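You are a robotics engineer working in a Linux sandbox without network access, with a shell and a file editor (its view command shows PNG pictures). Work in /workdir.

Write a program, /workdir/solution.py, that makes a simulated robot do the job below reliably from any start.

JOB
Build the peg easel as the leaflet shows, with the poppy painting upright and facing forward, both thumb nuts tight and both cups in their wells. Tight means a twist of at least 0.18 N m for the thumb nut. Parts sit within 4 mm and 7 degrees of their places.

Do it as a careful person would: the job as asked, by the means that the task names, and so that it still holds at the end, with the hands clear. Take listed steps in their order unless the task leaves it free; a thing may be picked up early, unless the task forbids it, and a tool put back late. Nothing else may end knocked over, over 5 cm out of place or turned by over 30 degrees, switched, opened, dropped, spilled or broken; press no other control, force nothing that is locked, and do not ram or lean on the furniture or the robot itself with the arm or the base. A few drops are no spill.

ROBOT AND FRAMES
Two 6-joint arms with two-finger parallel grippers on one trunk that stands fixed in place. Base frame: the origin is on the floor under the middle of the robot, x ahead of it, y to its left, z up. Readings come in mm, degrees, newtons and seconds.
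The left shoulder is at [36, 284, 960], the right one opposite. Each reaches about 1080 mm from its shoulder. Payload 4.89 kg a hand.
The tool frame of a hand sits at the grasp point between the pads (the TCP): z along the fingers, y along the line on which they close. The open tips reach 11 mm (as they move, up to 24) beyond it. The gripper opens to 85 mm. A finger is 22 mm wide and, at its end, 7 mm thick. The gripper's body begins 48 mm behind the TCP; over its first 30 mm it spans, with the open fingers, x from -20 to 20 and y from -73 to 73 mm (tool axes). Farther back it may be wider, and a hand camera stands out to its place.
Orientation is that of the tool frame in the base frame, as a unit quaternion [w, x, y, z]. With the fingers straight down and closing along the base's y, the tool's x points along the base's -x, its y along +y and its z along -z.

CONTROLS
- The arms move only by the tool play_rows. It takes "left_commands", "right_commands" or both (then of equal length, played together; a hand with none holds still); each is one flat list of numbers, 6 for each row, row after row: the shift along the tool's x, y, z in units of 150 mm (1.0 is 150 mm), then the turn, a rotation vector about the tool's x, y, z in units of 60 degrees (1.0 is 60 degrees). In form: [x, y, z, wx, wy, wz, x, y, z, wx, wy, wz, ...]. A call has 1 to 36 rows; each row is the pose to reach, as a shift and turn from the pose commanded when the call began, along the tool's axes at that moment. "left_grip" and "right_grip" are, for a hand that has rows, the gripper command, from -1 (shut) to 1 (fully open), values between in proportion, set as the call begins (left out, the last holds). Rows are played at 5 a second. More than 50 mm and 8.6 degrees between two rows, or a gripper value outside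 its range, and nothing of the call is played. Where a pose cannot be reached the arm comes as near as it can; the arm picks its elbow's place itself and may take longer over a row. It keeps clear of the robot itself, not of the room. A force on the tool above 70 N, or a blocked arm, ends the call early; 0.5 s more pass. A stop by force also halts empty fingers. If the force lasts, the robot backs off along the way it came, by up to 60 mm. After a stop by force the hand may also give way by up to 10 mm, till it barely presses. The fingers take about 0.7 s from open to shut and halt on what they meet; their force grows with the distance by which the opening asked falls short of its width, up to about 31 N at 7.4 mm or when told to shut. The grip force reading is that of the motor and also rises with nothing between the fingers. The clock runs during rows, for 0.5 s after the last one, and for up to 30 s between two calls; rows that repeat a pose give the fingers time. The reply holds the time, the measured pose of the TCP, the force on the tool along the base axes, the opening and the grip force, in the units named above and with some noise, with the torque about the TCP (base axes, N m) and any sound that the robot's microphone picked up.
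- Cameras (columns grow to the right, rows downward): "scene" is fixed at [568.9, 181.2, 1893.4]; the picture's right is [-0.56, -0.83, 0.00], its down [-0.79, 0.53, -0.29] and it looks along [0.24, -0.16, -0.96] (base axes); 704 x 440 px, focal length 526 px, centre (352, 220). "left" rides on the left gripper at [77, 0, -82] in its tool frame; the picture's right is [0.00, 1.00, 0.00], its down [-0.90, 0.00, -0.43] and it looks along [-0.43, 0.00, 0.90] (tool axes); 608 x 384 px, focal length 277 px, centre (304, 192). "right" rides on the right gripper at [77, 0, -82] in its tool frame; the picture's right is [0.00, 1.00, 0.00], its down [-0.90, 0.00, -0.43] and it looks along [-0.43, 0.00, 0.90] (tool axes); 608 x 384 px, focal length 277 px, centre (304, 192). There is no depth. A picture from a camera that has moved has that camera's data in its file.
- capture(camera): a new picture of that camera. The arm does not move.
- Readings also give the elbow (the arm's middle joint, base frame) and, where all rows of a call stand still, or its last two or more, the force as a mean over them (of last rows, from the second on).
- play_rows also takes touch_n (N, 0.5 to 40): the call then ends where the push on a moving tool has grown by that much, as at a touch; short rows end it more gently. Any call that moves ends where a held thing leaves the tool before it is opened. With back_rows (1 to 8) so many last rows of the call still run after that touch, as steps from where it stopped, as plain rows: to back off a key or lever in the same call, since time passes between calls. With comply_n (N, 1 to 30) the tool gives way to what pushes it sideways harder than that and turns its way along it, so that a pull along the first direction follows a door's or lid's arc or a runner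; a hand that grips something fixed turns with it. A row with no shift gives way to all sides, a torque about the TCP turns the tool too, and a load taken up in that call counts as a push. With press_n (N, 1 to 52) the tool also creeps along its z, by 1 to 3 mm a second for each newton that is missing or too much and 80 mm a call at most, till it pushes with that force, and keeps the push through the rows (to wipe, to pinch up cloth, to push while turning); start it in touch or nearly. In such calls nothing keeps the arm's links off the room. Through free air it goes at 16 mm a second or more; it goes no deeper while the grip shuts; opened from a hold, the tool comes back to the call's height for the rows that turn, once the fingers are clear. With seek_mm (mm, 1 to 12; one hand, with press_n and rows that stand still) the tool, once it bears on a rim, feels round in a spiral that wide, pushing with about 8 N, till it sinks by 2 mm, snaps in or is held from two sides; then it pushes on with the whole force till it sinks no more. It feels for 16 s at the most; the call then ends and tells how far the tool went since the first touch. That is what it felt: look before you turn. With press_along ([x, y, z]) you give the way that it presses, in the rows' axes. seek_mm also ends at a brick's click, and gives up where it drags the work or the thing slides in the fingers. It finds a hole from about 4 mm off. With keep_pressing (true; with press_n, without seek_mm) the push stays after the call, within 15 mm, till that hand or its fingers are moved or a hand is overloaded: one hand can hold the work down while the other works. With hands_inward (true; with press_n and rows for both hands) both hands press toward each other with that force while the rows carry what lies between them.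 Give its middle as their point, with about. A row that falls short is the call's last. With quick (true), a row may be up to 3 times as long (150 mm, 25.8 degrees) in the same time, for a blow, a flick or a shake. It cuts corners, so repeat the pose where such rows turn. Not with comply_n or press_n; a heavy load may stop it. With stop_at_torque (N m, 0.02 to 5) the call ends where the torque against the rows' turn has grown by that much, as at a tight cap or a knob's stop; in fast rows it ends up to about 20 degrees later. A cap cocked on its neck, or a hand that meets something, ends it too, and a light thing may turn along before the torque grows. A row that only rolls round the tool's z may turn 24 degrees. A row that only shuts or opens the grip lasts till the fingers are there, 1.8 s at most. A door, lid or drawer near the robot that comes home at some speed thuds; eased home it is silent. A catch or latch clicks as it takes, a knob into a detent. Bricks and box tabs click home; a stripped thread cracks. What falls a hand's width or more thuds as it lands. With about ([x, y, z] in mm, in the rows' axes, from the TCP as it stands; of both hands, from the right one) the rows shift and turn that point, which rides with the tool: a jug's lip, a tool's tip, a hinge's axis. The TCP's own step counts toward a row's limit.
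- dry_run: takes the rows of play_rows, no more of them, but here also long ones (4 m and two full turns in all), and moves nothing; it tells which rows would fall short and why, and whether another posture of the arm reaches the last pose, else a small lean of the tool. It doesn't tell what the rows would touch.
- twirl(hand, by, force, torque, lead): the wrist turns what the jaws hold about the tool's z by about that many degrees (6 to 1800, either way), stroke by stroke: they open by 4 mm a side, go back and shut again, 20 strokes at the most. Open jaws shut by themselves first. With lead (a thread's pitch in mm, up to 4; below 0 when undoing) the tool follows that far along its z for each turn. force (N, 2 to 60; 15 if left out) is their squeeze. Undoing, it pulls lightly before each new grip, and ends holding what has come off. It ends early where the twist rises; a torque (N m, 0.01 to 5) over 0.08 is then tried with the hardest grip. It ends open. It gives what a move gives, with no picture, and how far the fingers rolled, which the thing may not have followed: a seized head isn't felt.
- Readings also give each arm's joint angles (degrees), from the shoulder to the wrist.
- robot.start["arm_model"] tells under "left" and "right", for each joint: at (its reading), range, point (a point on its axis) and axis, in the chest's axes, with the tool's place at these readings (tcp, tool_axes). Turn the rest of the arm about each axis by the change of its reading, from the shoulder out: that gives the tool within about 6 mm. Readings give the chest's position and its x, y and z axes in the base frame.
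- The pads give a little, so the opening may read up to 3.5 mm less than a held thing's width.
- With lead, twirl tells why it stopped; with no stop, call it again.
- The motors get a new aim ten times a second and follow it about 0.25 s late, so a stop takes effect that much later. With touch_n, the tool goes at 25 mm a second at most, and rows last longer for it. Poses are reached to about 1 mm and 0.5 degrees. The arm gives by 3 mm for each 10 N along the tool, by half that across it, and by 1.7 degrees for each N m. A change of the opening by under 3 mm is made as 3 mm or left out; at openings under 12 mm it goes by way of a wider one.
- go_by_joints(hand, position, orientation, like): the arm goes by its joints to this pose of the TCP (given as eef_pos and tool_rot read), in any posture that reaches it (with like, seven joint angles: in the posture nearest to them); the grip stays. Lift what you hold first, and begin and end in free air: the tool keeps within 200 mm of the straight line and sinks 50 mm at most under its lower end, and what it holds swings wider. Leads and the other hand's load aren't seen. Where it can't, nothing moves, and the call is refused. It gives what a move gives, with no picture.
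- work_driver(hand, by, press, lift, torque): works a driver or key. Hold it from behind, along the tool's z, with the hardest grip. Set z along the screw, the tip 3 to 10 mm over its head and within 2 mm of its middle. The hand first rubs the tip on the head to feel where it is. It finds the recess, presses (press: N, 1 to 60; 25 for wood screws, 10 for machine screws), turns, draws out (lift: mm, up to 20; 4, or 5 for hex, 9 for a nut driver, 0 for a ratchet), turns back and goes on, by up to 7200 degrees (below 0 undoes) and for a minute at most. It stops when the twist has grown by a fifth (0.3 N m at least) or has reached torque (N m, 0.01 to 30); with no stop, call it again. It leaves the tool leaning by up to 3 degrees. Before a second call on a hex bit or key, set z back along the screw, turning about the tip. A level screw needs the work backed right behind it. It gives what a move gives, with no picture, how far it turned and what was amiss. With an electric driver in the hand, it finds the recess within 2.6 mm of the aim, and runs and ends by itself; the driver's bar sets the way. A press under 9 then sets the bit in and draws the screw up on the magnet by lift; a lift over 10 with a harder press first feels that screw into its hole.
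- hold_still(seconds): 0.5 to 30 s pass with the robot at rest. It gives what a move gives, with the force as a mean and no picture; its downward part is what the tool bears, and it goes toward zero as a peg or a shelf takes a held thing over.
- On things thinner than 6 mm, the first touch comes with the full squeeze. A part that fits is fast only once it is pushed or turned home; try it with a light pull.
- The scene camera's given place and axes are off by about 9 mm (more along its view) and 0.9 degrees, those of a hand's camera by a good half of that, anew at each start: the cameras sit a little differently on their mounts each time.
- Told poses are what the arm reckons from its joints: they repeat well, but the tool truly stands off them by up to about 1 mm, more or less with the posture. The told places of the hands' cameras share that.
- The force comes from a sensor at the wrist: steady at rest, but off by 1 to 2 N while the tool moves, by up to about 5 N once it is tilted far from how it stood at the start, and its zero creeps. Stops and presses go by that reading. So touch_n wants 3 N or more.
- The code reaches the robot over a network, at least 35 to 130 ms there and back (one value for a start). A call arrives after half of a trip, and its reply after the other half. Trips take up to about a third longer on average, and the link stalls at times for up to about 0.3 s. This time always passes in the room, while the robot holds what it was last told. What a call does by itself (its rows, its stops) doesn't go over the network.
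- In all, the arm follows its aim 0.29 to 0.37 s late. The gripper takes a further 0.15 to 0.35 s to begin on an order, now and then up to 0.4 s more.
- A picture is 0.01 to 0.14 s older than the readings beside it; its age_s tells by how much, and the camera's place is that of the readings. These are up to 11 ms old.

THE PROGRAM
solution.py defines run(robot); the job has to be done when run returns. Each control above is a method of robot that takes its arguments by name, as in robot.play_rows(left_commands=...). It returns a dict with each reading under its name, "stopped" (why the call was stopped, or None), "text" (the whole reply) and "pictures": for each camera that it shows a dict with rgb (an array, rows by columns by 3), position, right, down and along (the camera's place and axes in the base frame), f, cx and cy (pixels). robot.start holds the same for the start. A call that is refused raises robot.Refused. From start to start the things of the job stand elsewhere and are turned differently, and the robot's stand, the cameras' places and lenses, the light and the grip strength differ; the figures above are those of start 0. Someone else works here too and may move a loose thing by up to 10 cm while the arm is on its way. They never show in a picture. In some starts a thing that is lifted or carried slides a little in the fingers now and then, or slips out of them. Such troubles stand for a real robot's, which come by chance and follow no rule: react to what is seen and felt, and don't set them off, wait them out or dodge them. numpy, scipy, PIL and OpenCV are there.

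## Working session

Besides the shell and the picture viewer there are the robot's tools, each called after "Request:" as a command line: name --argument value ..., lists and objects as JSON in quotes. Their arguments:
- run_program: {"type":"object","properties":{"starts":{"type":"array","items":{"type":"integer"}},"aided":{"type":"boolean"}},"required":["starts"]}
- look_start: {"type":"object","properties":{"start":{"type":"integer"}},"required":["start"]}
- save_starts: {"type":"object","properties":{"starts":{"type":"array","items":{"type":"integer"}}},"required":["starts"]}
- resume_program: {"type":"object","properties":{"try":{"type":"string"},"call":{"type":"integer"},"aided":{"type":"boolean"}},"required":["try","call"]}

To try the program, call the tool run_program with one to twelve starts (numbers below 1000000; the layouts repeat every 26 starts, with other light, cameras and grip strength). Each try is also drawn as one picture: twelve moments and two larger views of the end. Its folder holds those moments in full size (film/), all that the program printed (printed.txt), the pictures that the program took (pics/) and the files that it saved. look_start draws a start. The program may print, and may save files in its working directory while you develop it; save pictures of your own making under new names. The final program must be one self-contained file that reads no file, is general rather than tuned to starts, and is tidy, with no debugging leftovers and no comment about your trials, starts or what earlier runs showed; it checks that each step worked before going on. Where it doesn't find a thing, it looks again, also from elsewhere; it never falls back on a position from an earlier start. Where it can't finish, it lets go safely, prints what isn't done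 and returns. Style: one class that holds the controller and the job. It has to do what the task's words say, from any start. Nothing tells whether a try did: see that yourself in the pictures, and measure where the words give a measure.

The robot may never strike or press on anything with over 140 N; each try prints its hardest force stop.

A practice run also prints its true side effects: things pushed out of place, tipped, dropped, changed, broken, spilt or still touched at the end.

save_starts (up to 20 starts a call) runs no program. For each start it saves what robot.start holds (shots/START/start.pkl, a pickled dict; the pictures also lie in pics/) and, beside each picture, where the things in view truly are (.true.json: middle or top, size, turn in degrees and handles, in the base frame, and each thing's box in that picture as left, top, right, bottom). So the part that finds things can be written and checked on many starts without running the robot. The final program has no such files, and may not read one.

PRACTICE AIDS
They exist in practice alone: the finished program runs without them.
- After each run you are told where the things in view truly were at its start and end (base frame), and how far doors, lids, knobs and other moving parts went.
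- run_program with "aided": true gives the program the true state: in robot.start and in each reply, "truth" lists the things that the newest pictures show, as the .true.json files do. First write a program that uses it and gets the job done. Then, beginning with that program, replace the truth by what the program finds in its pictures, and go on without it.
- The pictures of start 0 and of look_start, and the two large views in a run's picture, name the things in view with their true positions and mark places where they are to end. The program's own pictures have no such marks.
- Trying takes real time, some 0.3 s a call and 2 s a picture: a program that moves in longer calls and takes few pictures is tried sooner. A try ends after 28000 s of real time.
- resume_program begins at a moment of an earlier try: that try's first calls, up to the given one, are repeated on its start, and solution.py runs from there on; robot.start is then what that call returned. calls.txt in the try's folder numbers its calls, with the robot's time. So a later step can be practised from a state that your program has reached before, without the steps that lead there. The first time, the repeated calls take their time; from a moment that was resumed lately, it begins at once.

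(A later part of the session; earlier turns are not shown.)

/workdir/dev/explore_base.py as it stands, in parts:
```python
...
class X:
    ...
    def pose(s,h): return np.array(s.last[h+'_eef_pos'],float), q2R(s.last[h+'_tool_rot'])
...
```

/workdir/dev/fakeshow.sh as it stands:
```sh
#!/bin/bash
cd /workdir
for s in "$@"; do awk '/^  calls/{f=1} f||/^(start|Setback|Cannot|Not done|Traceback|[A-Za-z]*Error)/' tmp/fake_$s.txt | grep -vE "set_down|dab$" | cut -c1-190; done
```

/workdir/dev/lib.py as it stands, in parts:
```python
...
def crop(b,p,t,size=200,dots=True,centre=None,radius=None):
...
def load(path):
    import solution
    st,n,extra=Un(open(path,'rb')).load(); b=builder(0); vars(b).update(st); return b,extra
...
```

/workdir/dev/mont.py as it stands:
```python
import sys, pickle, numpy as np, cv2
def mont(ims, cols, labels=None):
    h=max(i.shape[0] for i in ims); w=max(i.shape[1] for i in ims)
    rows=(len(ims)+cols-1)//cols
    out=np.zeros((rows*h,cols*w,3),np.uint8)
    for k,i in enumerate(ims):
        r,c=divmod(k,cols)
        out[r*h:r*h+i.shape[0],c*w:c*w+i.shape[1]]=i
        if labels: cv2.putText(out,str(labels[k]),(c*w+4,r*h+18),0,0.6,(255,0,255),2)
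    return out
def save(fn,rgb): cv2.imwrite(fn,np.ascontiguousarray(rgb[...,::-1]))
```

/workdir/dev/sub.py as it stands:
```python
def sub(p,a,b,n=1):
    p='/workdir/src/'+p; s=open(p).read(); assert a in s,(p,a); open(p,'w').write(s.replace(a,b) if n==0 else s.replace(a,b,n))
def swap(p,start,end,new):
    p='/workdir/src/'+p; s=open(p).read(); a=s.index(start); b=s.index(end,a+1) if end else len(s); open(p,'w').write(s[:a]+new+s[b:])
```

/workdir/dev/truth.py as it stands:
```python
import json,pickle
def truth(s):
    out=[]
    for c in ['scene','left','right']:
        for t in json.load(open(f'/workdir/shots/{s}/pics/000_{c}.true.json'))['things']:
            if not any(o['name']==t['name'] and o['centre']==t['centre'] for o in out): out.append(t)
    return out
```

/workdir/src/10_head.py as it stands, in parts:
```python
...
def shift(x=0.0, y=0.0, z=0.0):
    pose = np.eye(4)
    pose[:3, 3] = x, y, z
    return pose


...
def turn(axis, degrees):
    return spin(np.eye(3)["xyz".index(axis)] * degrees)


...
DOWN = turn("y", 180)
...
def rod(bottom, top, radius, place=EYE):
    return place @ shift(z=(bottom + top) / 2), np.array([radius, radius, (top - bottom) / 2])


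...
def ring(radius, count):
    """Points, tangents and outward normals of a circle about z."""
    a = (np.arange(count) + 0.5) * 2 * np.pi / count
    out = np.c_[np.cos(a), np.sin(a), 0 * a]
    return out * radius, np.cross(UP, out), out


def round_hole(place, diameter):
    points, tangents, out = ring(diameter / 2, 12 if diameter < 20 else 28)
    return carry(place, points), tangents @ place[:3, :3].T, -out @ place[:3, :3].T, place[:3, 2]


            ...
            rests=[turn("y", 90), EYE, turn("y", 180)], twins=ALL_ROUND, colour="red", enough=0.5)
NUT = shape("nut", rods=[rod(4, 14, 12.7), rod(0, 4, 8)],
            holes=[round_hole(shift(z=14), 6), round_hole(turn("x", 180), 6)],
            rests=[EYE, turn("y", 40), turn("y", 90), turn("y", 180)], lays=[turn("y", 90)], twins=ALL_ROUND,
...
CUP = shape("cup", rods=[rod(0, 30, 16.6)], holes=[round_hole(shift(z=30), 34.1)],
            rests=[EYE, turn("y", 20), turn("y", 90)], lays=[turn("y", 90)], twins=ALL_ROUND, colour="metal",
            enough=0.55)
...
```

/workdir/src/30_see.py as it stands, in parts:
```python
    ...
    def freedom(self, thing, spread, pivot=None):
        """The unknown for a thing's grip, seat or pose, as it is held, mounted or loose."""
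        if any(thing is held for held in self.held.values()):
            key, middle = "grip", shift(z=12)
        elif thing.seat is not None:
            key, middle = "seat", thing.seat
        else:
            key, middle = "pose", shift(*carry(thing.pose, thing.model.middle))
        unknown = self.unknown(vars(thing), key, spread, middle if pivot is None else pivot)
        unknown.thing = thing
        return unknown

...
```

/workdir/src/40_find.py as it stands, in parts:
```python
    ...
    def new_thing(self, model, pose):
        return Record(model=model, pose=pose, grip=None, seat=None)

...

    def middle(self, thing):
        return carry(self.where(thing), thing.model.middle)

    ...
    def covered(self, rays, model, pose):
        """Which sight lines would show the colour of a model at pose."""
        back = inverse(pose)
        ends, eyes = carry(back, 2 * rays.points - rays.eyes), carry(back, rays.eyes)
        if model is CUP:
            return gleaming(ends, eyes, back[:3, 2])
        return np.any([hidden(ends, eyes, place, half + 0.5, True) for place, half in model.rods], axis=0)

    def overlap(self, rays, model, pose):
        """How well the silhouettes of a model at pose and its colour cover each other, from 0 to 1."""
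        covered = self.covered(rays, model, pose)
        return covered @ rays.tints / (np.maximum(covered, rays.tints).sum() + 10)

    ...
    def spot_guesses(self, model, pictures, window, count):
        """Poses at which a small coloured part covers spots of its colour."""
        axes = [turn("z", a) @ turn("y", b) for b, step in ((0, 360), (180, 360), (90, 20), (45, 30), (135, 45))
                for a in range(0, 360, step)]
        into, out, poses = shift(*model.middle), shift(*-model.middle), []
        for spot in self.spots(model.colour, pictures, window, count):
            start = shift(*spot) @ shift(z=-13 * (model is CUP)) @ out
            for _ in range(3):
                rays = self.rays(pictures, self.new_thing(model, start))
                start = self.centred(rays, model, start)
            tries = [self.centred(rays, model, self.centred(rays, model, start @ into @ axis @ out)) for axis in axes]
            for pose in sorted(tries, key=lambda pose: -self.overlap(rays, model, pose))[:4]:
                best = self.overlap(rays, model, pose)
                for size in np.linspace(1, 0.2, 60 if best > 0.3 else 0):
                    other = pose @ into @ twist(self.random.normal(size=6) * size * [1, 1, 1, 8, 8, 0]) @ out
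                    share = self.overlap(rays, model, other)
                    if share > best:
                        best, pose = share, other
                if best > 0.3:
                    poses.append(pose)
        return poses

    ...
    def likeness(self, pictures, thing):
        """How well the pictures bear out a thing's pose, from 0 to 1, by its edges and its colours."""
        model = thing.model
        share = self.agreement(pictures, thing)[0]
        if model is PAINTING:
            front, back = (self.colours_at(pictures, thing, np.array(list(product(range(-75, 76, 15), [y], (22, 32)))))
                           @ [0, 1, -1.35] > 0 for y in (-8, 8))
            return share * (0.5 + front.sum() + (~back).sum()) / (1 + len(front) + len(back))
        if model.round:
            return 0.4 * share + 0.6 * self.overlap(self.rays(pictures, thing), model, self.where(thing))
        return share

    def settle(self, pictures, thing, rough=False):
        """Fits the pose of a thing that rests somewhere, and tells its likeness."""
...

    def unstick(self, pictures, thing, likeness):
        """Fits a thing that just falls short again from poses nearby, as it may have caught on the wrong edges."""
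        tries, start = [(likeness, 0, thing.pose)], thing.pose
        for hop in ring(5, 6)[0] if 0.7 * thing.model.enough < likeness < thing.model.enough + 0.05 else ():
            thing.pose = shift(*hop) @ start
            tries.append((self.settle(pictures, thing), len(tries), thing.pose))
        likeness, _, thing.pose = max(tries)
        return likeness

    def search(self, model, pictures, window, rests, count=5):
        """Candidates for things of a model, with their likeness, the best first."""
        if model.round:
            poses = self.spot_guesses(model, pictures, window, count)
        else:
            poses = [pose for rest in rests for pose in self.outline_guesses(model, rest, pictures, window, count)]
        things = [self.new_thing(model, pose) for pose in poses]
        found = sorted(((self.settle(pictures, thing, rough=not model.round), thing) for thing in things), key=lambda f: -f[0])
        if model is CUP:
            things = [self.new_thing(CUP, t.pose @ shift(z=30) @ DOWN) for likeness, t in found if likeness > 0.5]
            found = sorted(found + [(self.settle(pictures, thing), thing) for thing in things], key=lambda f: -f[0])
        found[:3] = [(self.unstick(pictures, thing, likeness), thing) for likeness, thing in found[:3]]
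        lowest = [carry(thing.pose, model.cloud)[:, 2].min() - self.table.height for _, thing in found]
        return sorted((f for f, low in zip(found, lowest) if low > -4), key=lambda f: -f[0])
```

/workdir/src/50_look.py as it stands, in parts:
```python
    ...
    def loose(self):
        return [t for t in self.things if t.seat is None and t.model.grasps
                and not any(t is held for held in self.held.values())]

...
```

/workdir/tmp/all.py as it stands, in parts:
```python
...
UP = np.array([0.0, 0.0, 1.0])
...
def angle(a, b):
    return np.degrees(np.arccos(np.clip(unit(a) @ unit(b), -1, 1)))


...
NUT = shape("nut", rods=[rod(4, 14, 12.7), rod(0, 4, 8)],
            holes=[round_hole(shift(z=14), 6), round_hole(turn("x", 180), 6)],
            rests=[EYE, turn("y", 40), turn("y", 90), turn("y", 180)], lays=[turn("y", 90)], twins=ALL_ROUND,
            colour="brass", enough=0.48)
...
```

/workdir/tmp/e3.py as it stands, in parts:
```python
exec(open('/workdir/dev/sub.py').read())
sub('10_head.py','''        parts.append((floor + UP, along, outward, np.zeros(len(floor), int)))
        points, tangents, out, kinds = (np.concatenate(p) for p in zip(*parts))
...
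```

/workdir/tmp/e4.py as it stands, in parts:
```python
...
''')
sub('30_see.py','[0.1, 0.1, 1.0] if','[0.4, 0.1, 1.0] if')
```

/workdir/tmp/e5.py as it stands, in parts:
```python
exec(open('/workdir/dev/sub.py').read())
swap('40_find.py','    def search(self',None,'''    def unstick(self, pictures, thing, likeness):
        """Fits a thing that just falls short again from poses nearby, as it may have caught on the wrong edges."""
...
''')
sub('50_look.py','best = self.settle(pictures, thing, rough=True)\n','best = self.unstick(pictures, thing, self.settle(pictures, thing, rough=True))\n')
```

View /workdir/tmp/v.png

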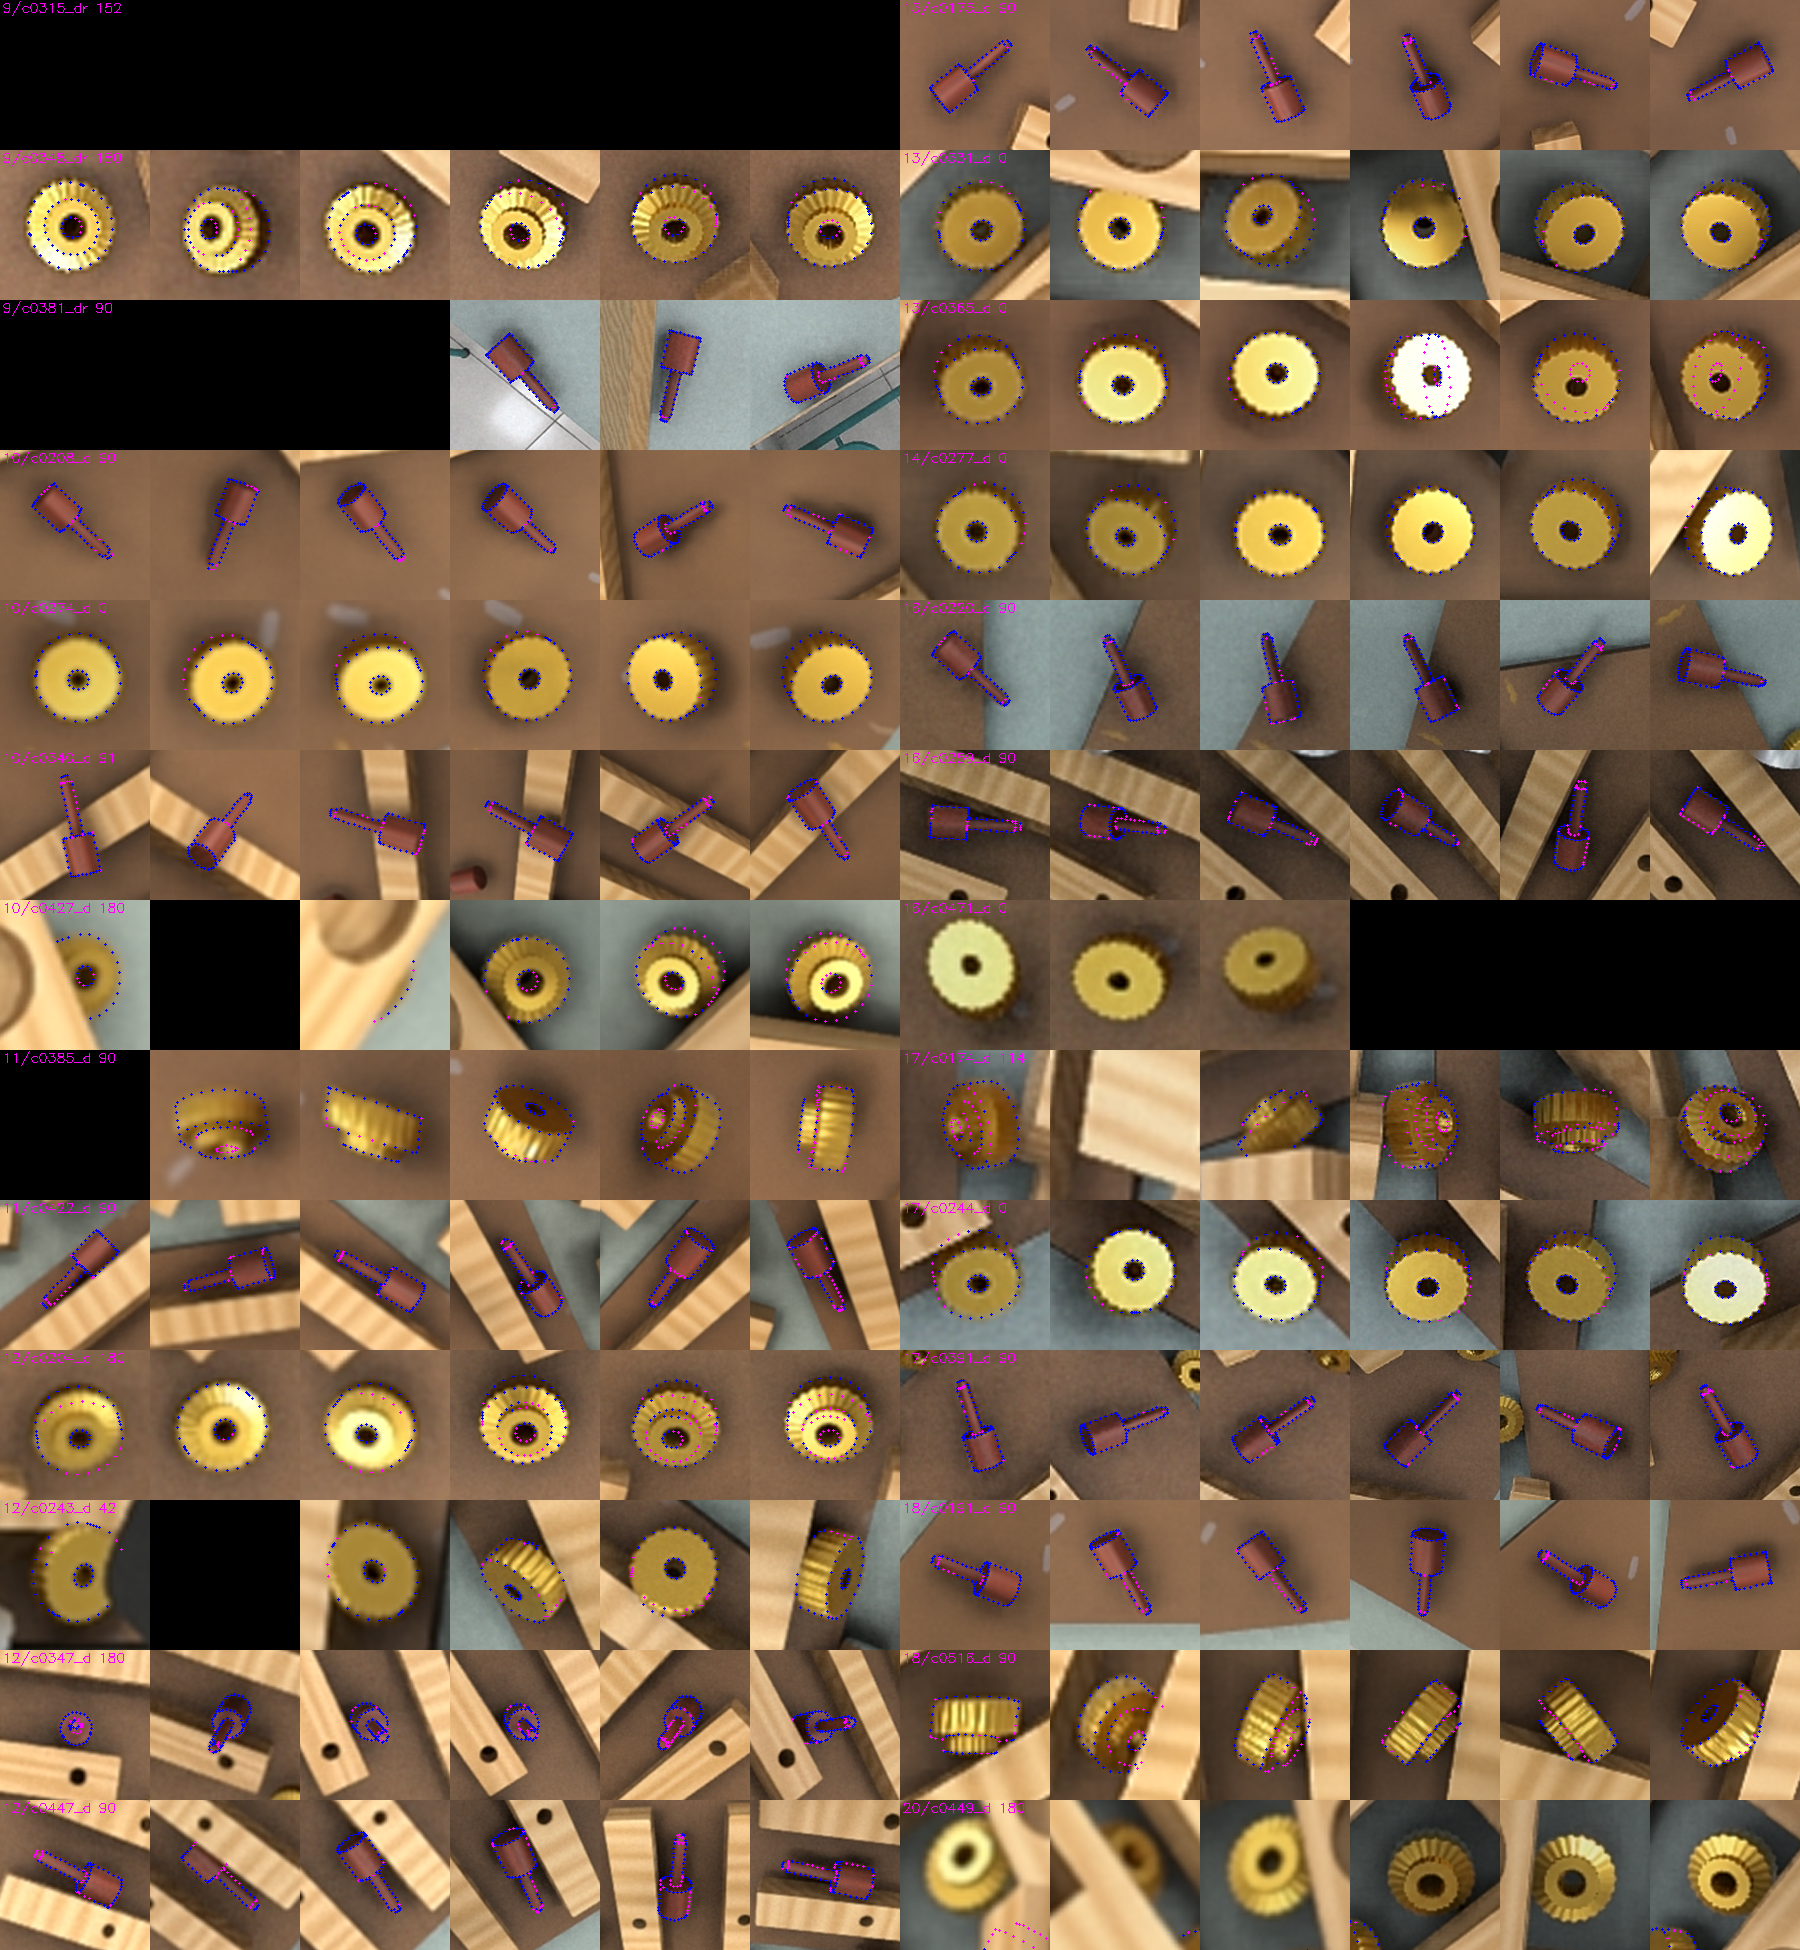

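```bash
cd /workdir; cat > tmp/a.py <<'E'
exec(open('/workdir/dev/lib.py').read())
rows=[]
for f,tilt in (('18/c0516',90),('11/c0385',90),('9/c0348',180),('12/c0204',180)):
    b,(thing,wide,close,t,k)=load(f'runs/028_start{f}_drop.pkl')
    b.things=[q for q in b.things if q is not thing]; c=np.array(t['centre'],float)
    F=b.search(NUT,close,np.array([c[:2]-30,c[:2]+30]),NUT.rests,2)
    q=next(x[1] for x in F if abs(angle(x[1].pose[:3,2],UP)-tilt)<20)
    rows.append(np.hstack([crop(b,p,q,330,d,b.middle(q),16.5) for p in close for d in (False,True)][:5]))
cv2.imwrite('tmp/v.png',np.vstack(rows)[...,::-1])
E
OMP_NUM_THREADS=1 python3 tmp/a.py
```

```text
(no output)
```

View /workdir/tmp/v.png

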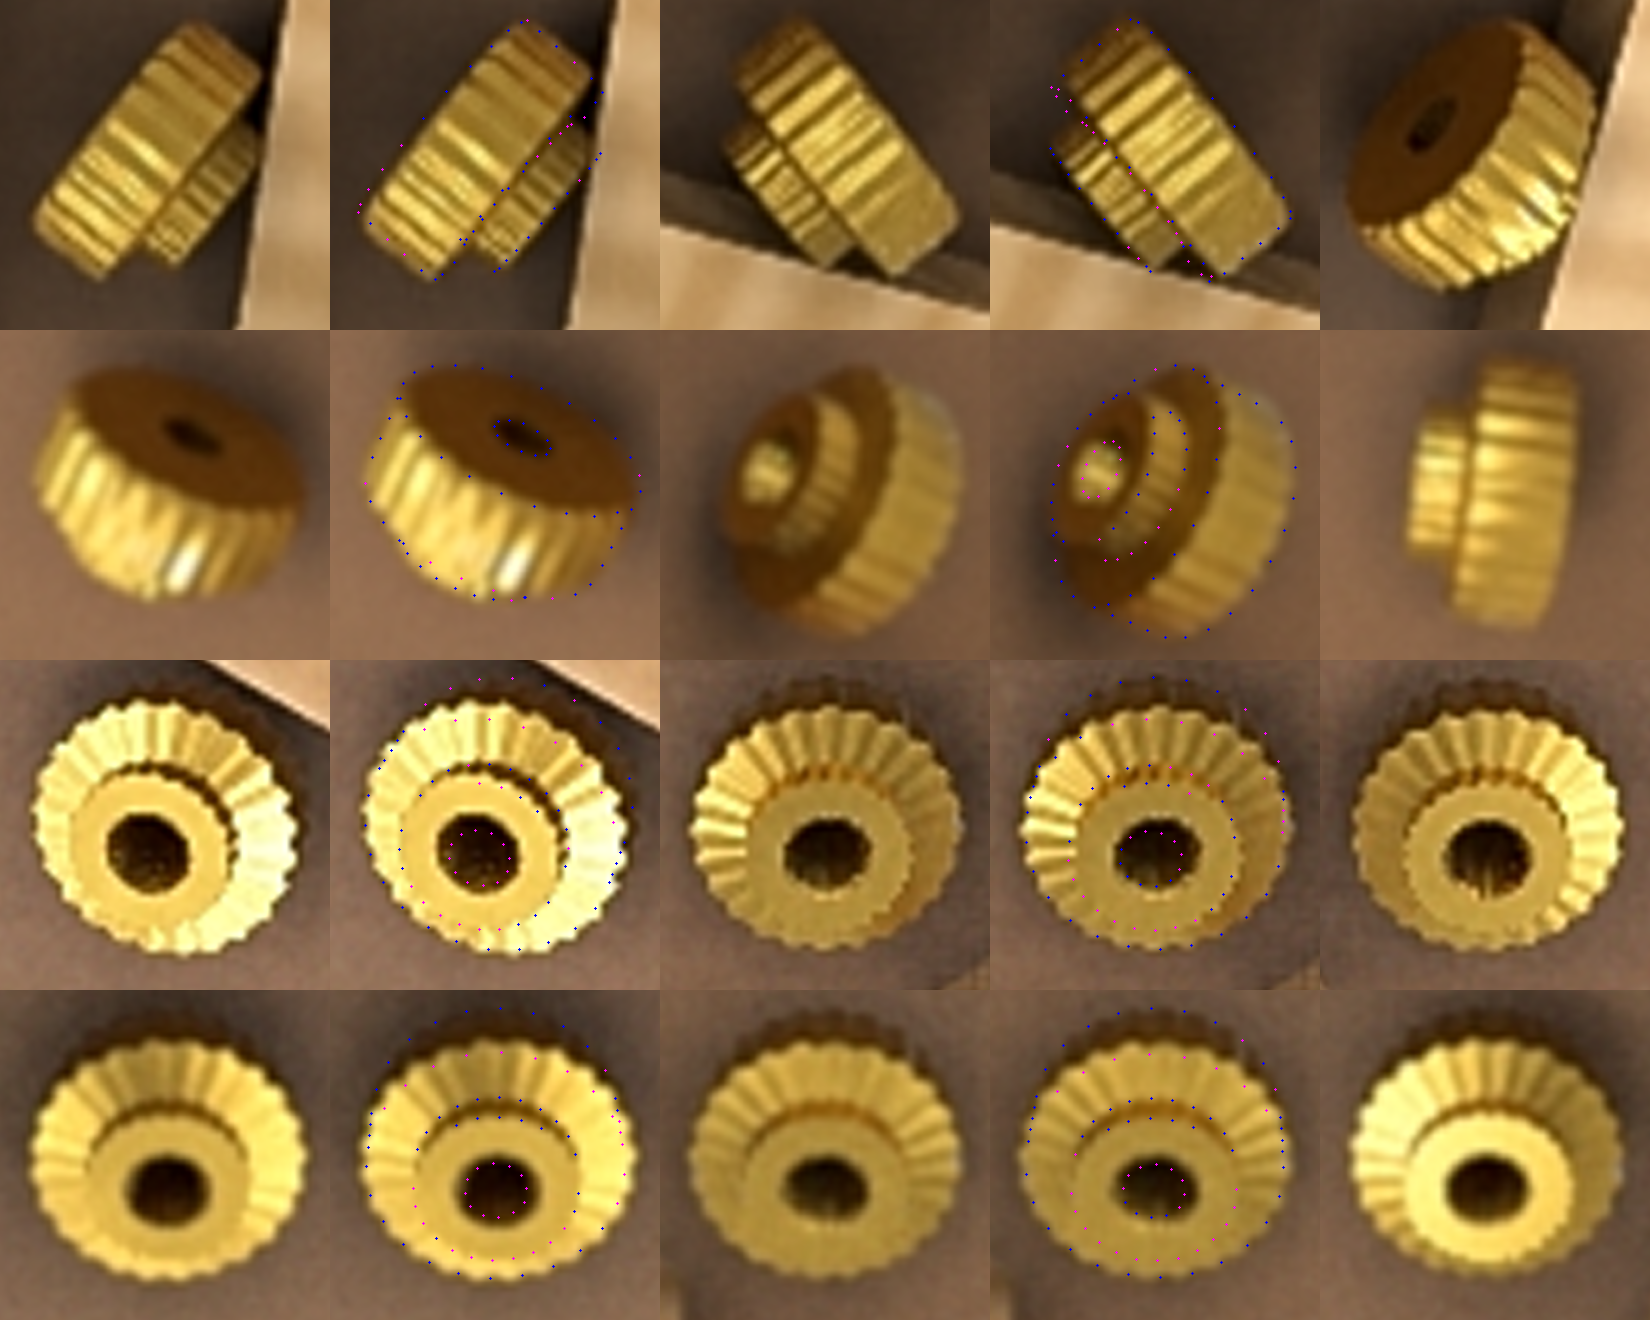

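```bash
cd /workdir; cat > tmp/e.py <<'E'
exec(open('/workdir/dev/sub.py').read())
sub('10_head.py','rods=[rod(4, 14, 12.7), rod(0, 4, 8)]','rods=[rod(5, 14, 12.7), rod(0, 5, 7.7)]')
sub('10_head.py','round_hole(turn("x", 180), 6)]','round_hole(turn("x", 180), 7.8)]')
sub('40_find.py','''        if model is CUP:
            things = [self.new_thing(CUP, t.pose @ shift(z=30) @ DOWN) for likeness, t in found if likeness > 0.5]
            found = sorted(found + [(self.settle(pictures, thing), thing) for thing in things], key=lambda f: -f[0])
''','')
swap('40_find.py','    def unstick(','    def search(','''    def unstick(self, pictures, thing, likeness):
        """Fits a thing again in case it has caught on the wrong edges: turned over if its ends look alike, and
        from poses nearby if it just falls short."""
        model, start, starts = thing.model, thing.pose, []
        if model is CUP or model is NUT:
            starts += [start @ shift(z=2 * model.middle[2] + extra) @ DOWN for extra in (0, 5)[:1 + (model is NUT)]]
        if 0.7 * model.enough < likeness < model.enough + 0.05:
            starts += [shift(*hop) @ start for hop in ring(5, 6)[0]]
        tries = [(likeness, 0, start)]
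        for thing.pose in starts:
            tries.append((self.settle(pictures, thing), len(tries), thing.pose))
        likeness, _, thing.pose = max(tries)
        return likeness

''')
sub('40_find.py','''        found[:3] = [(self.unstick(pictures, thing, likeness), thing) for likeness, thing in found[:3]]
''','''        found = [(self.unstick(pictures, thing, likeness) if rank < 3 or model.round and likeness > model.enough else likeness,
                  thing) for rank, (likeness, thing) in enumerate(found)]
''')
sub('40_find.py','-self.overlap(rays, model, pose))[:4]','-self.overlap(rays, model, pose))[:4 + 4 * (model is CUP)]')
sub('40_find.py','''        if model.round:
            return 0.4''','''        if model.round and not (model is CUP and self.is_held(thing)):
            return 0.4''')
sub('40_find.py','''    def middle(self, thing):''','''    def is_held(self, thing):
        return any(thing is held for held in self.held.values())

    def middle(self, thing):''')
sub('30_see.py','if any(thing is held for held in self.held.values()):','if self.is_held(thing):')
sub('50_look.py','''t.model.grasps
                and not any(t is held for held in self.held.values())]''','''t.model.grasps and not self.is_held(t)]''')
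E
python3 tmp/e.py; export OMP_NUM_THREADS=1 OPENBLAS_NUM_THREADS=1;  python3 tmp/cups.py cup,nut; dev/fakeshow.sh $(seq 0 12)
```

```text
9/c0094_dr cup tilt  87 | 0.78 (e 0.80) err   0.9 tilt  87 flip 0.00 wrong 0.42 4s | 0.77 (e 0.79) err   1.0 tilt  87 flip 0.00 wrong 0.00 1s
9/c0135_dr cup tilt  50 | 0.76 (e 0.83) err   1.0 tilt  51 flip 0.61 wrong 0.37 2s | 0.53 (e 0.34) err  11.1 tilt 159 flip 0.53 wrong 0.00 2s
9/c0315_dr nut tilt 152 | none                                                   | none                                                  
9/c0348_dr nut tilt 180 | 0.80 (e 0.84) err   1.8 tilt 177 flip 0.67 wrong 0.00 1s | 0.83 (e 0.75) err   1.4 tilt 178 flip 0.79 wrong 0.00 1s
10/c0093_d cup tilt  87 | 0.81 (e 0.76) err   1.3 tilt  87 flip 0.67 wrong 0.00 2s | 0.74 (e 0.64) err   1.2 tilt  88 flip 0.54 wrong 0.00 1s
10/c0129_d cup tilt  35 | 0.74 (e 0.79) err   0.6 tilt  32 flip 0.55 wrong 0.00 3s | 0.84 (e 0.80) err   0.7 tilt  33 flip 0.51 wrong 0.00 2s
10/c0274_d nut tilt   0 | 0.90 (e 0.93) err   1.3 tilt   5 flip 0.00 wrong 0.00 1s | 0.95 (e 0.96) err   0.3 tilt   1 flip 0.74 wrong 0.00 1s
10/c0427_d nut tilt 180 | 0.67 (e 0.73) err   3.3 tilt   8 flip 0.00 wrong 0.00 1s | 0.73 (e 0.57) err   2.9 tilt 169 flip 0.69 wrong 0.00 1s
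11/c0088_d cup tilt   0 | 0.84 (e 0.83) err   1.2 tilt   1 flip 0.62 wrong 0.52 3s | 0.84 (e 0.84) err   1.0 tilt   1 flip 0.61 wrong 0.00 2s
11/c0123_d cup tilt 180 | 0.73 (e 0.52) err   2.4 tilt 179 flip 0.53 wrong 0.00 4s | 0.70 (e 0.43) err   1.9 tilt 179 flip 0.52 wrong 0.00 1s
11/c0385_d nut tilt  90 | 0.77 (e 0.65) err   1.4 tilt  90 flip 0.00 wrong 0.00 1s | 0.83 (e 0.72) err   0.8 tilt  91 flip 0.00 wrong 0.00 1s
12/c0096_d cup tilt  72 | 0.78 (e 0.76) err   1.3 tilt  72 flip 0.00 wrong 0.37 4s | 0.80 (e 0.79) err   1.4 tilt  72 flip 0.48 wrong 0.00 1s
12/c0134_d cup tilt 180 | 0.78 (e 0.67) err   1.2 tilt 179 flip 0.60 wrong 0.36 3s | 0.72 (e 0.47) err   1.3 tilt 179 flip 0.48 wrong 0.00 1s
12/c0204_d nut tilt 180 | 0.85 (e 0.90) err   0.8 tilt  11 flip 0.77 wrong 0.00 1s | 0.83 (e 0.74) err   1.0 tilt 179 flip 0.69 wrong 0.00 1s
12/c0243_d nut tilt  42 | 0.84 (e 0.89) err   1.2 tilt  45 flip 0.00 wrong 0.00 1s | 0.87 (e 0.84) err   0.8 tilt  45 flip 0.00 wrong 0.00 1s
13/c0090_d cup tilt  87 | 0.78 (e 0.70) err   0.8 tilt  84 flip 0.68 wrong 0.00 3s | 0.77 (e 0.66) err   1.3 tilt  88 flip 0.00 wrong 0.00 1s
13/c0136_d cup tilt  87 | 0.75 (e 0.80) err   0.8 tilt  87 flip 0.68 wrong 0.39 2s | 0.67 (e 0.68) err   0.4 tilt  86 flip 0.59 wrong 0.00 1s
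13/c0331_d nut tilt   0 | 0.90 (e 0.95) err   1.2 tilt   5 flip 0.72 wrong 0.00 1s | 0.91 (e 0.94) err   1.1 tilt   2 flip 0.69 wrong 0.00 1s
13/c0365_d nut tilt   0 | 0.82 (e 0.95) err   0.7 tilt   4 flip 0.00 wrong 0.00 2s | 0.80 (e 0.96) err   1.2 tilt   1 flip 0.60 wrong 0.00 1s
14/c0087_d cup tilt  87 | 0.81 (e 0.75) err   2.1 tilt  86 flip 0.67 wrong 0.42 3s | 0.77 (e 0.63) err   1.9 tilt  87 flip 0.51 wrong 0.00 1s
14/c0126_d cup tilt   0 | 0.81 (e 0.81) err   1.1 tilt   0 flip 0.71 wrong 0.00 4s | 0.83 (e 0.79) err   0.8 tilt   0 flip 0.52 wrong 0.00 1s
14/c0277_d nut tilt   0 | 0.92 (e 0.95) err   2.3 tilt   2 flip 0.00 wrong 0.00 1s | 0.91 (e 0.94) err   1.5 tilt   1 flip 0.70 wrong 0.00 1s
15/c0091_d cup tilt  49 | 0.53 (e 0.34) err   9.2 tilt  92 flip 0.52 wrong 0.48 4s | 0.70 (e 0.74) err   1.0 tilt  47 flip 0.49 wrong 0.00 1s
15/c0124_d cup tilt   0 | 0.83 (e 0.91) err   0.9 tilt   1 flip 0.65 wrong 0.00 4s | 0.87 (e 0.91) err   0.7 tilt   0 flip 0.68 wrong 0.45 1s
16/c0118_d cup tilt 122 | 0.73 (e 0.84) err   1.0 tilt 120 flip 0.70 wrong 0.00 2s | 0.66 (e 0.48) err   3.9 tilt  77 flip 0.65 wrong 0.00 1s
16/c0156_d cup tilt   0 | 0.81 (e 0.85) err   1.1 tilt   1 flip 0.57 wrong 0.00 4s | 0.86 (e 0.93) err   0.7 tilt   1 flip 0.66 wrong 0.52 1s
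16/c0471_d nut tilt   0 | 0.82 (e 0.77) err 158.4 tilt 176 flip 0.00 wrong 0.82 2s | none                                                  
17/c0088_d cup tilt   0 | 0.84 (e 0.91) err   1.1 tilt   0 flip 0.71 wrong 0.40 4s | 0.87 (e 0.94) err   0.5 tilt   0 flip 0.52 wrong 0.00 1s
17/c0127_d cup tilt  87 | 0.72 (e 0.74) err   1.3 tilt  87 flip 0.67 wrong 0.34 2s | 0.78 (e 0.79) err   1.3 tilt  84 flip 0.64 wrong 0.00 1s
17/c0174_d nut tilt 114 | 0.71 (e 0.52) err   2.3 tilt  95 flip 0.68 wrong 0.00 1s | 0.78 (e 0.63) err   0.4 tilt 114 flip 0.00 wrong 0.00 1s
17/c0244_d nut tilt   0 | 0.81 (e 0.89) err   1.6 tilt   3 flip 0.66 wrong 0.47 1s | 0.88 (e 0.91) err   0.7 tilt   2 flip 0.00 wrong 0.00 1s
18/c0123_d cup tilt  87 | 0.75 (e 0.74) err   0.6 tilt  87 flip 0.69 wrong 0.34 3s | 0.76 (e 0.72) err   0.6 tilt  87 flip 0.58 wrong 0.00 1s
18/c0516_d nut tilt  90 | 0.75 (e 0.70) err   0.7 tilt  93 flip 0.00 wrong 0.00 1s | 0.79 (e 0.75) err   1.2 tilt  93 flip 0.00 wrong 0.00 1s
20/c0143_d cup tilt  87 | 0.74 (e 0.70) err   1.5 tilt  87 flip 0.70 wrong 0.45 3s | 0.73 (e 0.64) err   1.8 tilt  87 flip 0.61 wrong 0.00 1s
20/c0181_d cup tilt   0 | 0.81 (e 0.85) err   1.4 tilt   0 flip 0.63 wrong 0.00 3s | 0.74 (e 0.69) err   1.5 tilt   2 flip 0.52 wrong 0.45 1s
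20/c0449_d nut tilt 180 | 0.73 (e 0.73) err   3.5 tilt 172 flip 0.00 wrong 0.47 1s | 0.87 (e 0.82) err  39.9 tilt  53 flip 0.68 wrong 0.87 1s
start 0
  calls 700 pics 188 rows 4520 84s 
     grasp left nut 3.7 open 40 z [-0.42  0.   -0.91] DETOUR 3
start 1
  calls 740 pics 196 rows 4891 104s 
     grasp left peg 9.3 open 19.4 z [-0.94  0.    0.34] DETOUR 3 
     grasp left peg 6.8 open 58 z [ 0.  1. -0.] DETOUR 3 
start 2
  calls 727 pics 190 rows 4784 99s 
     grasp left peg 6.7 open 58 z [ 0.  1. -0.] DETOUR 3 
start 3
  calls 684 pics 184 rows 4560 91s
start 4
start 5
Setback: something stands between the fingers.
Setback: something stands between the fingers.
Setback: something stands between the fingers.
Setback: something stands between the fingers.
Setback: something stands between the fingers.
Setback: something stands between the fingers.
Setback: something stands between the fingers.
Setback: something stands between the fingers.
Cannot go on: too many setbacks.
Not done: peg, ledge, painting, holder, rail, nut, nut, cup, cup
  calls 329 pics 91 rows 2234 55s 
     !RECOVER 
     !RECOVER 
     !RECOVER 
     !RECOVER 
     !RECOVER 
     !RECOVER 
     !RECOVER
start 6
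Setback: something stands between the fingers.
Setback: something stands between the fingers.
Setback: something stands between the fingers.
Setback: something stands between the fingers.
Setback: something stands between the fingers.
Setback: something stands between the fingers.
Setback: something stands between the fingers.
Setback: something stands between the fingers.
Cannot go on: too many setbacks.
Not done: peg, ledge, painting, holder, rail, nut, nut, cup, cup
  calls 327 pics 91 rows 2227 59s 
     !RECOVER 
     !RECOVER 
     !RECOVER 
     !RECOVER 
     !RECOVER 
     !RECOVER 
     !RECOVER
start 7
Setback: something stands between the fingers.
Setback: something stands between the fingers.
Setback: something stands between the fingers.
Setback: something stands between the fingers.
Setback: something stands between the fingers.
Setback: something stands between the fingers.
Setback: something stands between the fingers.
Setback: something stands between the fingers.
Cannot go on: too many setbacks.
Not done: peg, ledge, painting, holder, rail, nut, nut, cup, cup
  calls 304 pics 91 rows 1748 41s 
     !RECOVER 
     !RECOVER 
     !RECOVER 
     !RECOVER 
     !RECOVER 
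     !RECOVER 
     !RECOVER
start 8
Setback: something stands between the fingers.
Setback: something stands between the fingers.
Setback: something stands between the fingers.
Setback: something stands between the fingers.
Setback: something stands between the fingers.
Setback: something stands between the fingers.
Setback: something stands between the fingers.
Setback: something stands between the fingers.
Cannot go on: too many setbacks.
Not done: peg, peg, ledge, painting, holder, rail, nut, nut, cup, cup
  calls 261 pics 75 rows 1635 36s 
     !RECOVER 
     !RECOVER 
     !RECOVER 
     !RECOVER 
     !RECOVER 
     !RECOVER 
     !RECOVER
start 9
Setback: something stands between the fingers.
Setback: something stands between the fingers.
Setback: something stands between the fingers.
Setback: something stands between the fingers.
Setback: something stands between the fingers.
Setback: something stands between the fingers.
Setback: something stands between the fingers.
Setback: something stands between the fingers.
Cannot go on: too many setbacks.
Not done: peg, ledge, painting, holder, rail, nut, nut, cup, cup
  calls 327 pics 91 rows 2154 46s 
     !RECOVER 
     !RECOVER 
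     !RECOVER 
     !RECOVER 
     !RECOVER 
     !RECOVER 
     !RECOVER
start 10
Setback: something stands between the fingers.
Setback: something stands between the fingers.
Setback: something stands between the fingers.
Setback: something stands between the fingers.
Setback: something stands between the fingers.
Setback: something stands between the fingers.
Setback: something stands between the fingers.
Setback: something stands between the fingers.
Cannot go on: too many setbacks.
Not done: peg, ledge, painting, holder, rail, nut, nut, cup, cup
  calls 321 pics 91 rows 2153 51s 
     !RECOVER 
     !RECOVER 
     !RECOVER 
     !RECOVER 
     !RECOVER 
     !RECOVER 
     !RECOVER
start 11
Setback: something stands between the fingers.
Setback: something stands between the fingers.
Setback: something stands between the fingers.
Setback: something stands between the fingers.
Setback: something stands between the fingers.
Setback: something stands between the fingers.
Setback: something stands between the fingers.
Setback: something stands between the fingers.
Cannot go on: too many setbacks.
Not done: peg, peg, ledge, painting, holder, rail, nut, nut, cup, cup
  calls 265 pics 75 rows 1700 39s 
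     !RECOVER 
     !RECOVER 
     !RECOVER 
     !RECOVER 
     !RECOVER 
     !RECOVER 
     !RECOVER
start 12
Setback: something stands between the fingers.
Setback: something stands between the fingers.
Setback: something stands between the fingers.
Setback: something stands between the fingers.
Setback: something stands between the fingers.
Setback: something stands between the fingers.
Setback: something stands between the fingers.
Setback: something stands between the fingers.
Cannot go on: too many setbacks.
Not done: peg, peg, ledge, painting, holder, rail, nut, nut, cup, cup
  calls 249 pics 75 rows 1612 34s 
     !RECOVER 
     !RECOVER 
     !RECOVER 
     !RECOVER 
     !RECOVER 
     !RECOVER 
     !RECOVER
```

```bash
cd /workdir; ls; ls dev src; wc -l src/*; ps aux | grep fake | head; cat dev/build.sh; cat dev/fakeshow.sh
```

```text
__pycache__
dev
pics
runs
shots
solution.py
src
start0
tmp
dev:
build.sh
drop.py
drops.py
explore_base.py
fake.py
fake1.sh
fakeall.sh
fakeshow.sh
lib.py
measure.py
mont.py
ortho.py
reach.py
show.py
sub.py
t1.py
t2.py
t_survey.py
trace.py
truth.py
tx.py

src:
10_head.py
20_arm.py
30_see.py
40_find.py
50_look.py
60_plan.py
70_hand.py
75_mount.py
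77_nut.py
80_job.py
   430 src/10_head.py
   340 src/20_arm.py
   198 src/30_see.py
   227 src/40_find.py
   161 src/50_look.py
   151 src/60_plan.py
   149 src/70_hand.py
   285 src/75_mount.py
   101 src/77_nut.py
   151 src/80_job.py
  2193 total
agent     8647  0.0  0.1   5260  4152 ?        S    19:32   0:00 /bin/bash dev/fake1.sh 0 1 2 3 4 5 6 7 8 9 10 11 12 13 14 15 16 17 18 19 20 21 22 23 24 25
agent     8958  0.0  0.0   4320  2572 ?        S    20:02   0:00 grep fake
#!/bin/bash
# build.sh [dev files...] : joins src pieces into solution.py
cd /workdir; cat src/*.py "$@" > solution.py; python3 -m py_compile solution.py && wc -l solution.py
#!/bin/bash
cd /workdir
for s in "$@"; do awk '/^  calls/{f=1} f||/^(start|Setback|Cannot|Not done|Traceback|[A-Za-z]*Error)/' tmp/fake_$s.txt | grep -vE "set_down|dab$" | cut -c1-190; done
```

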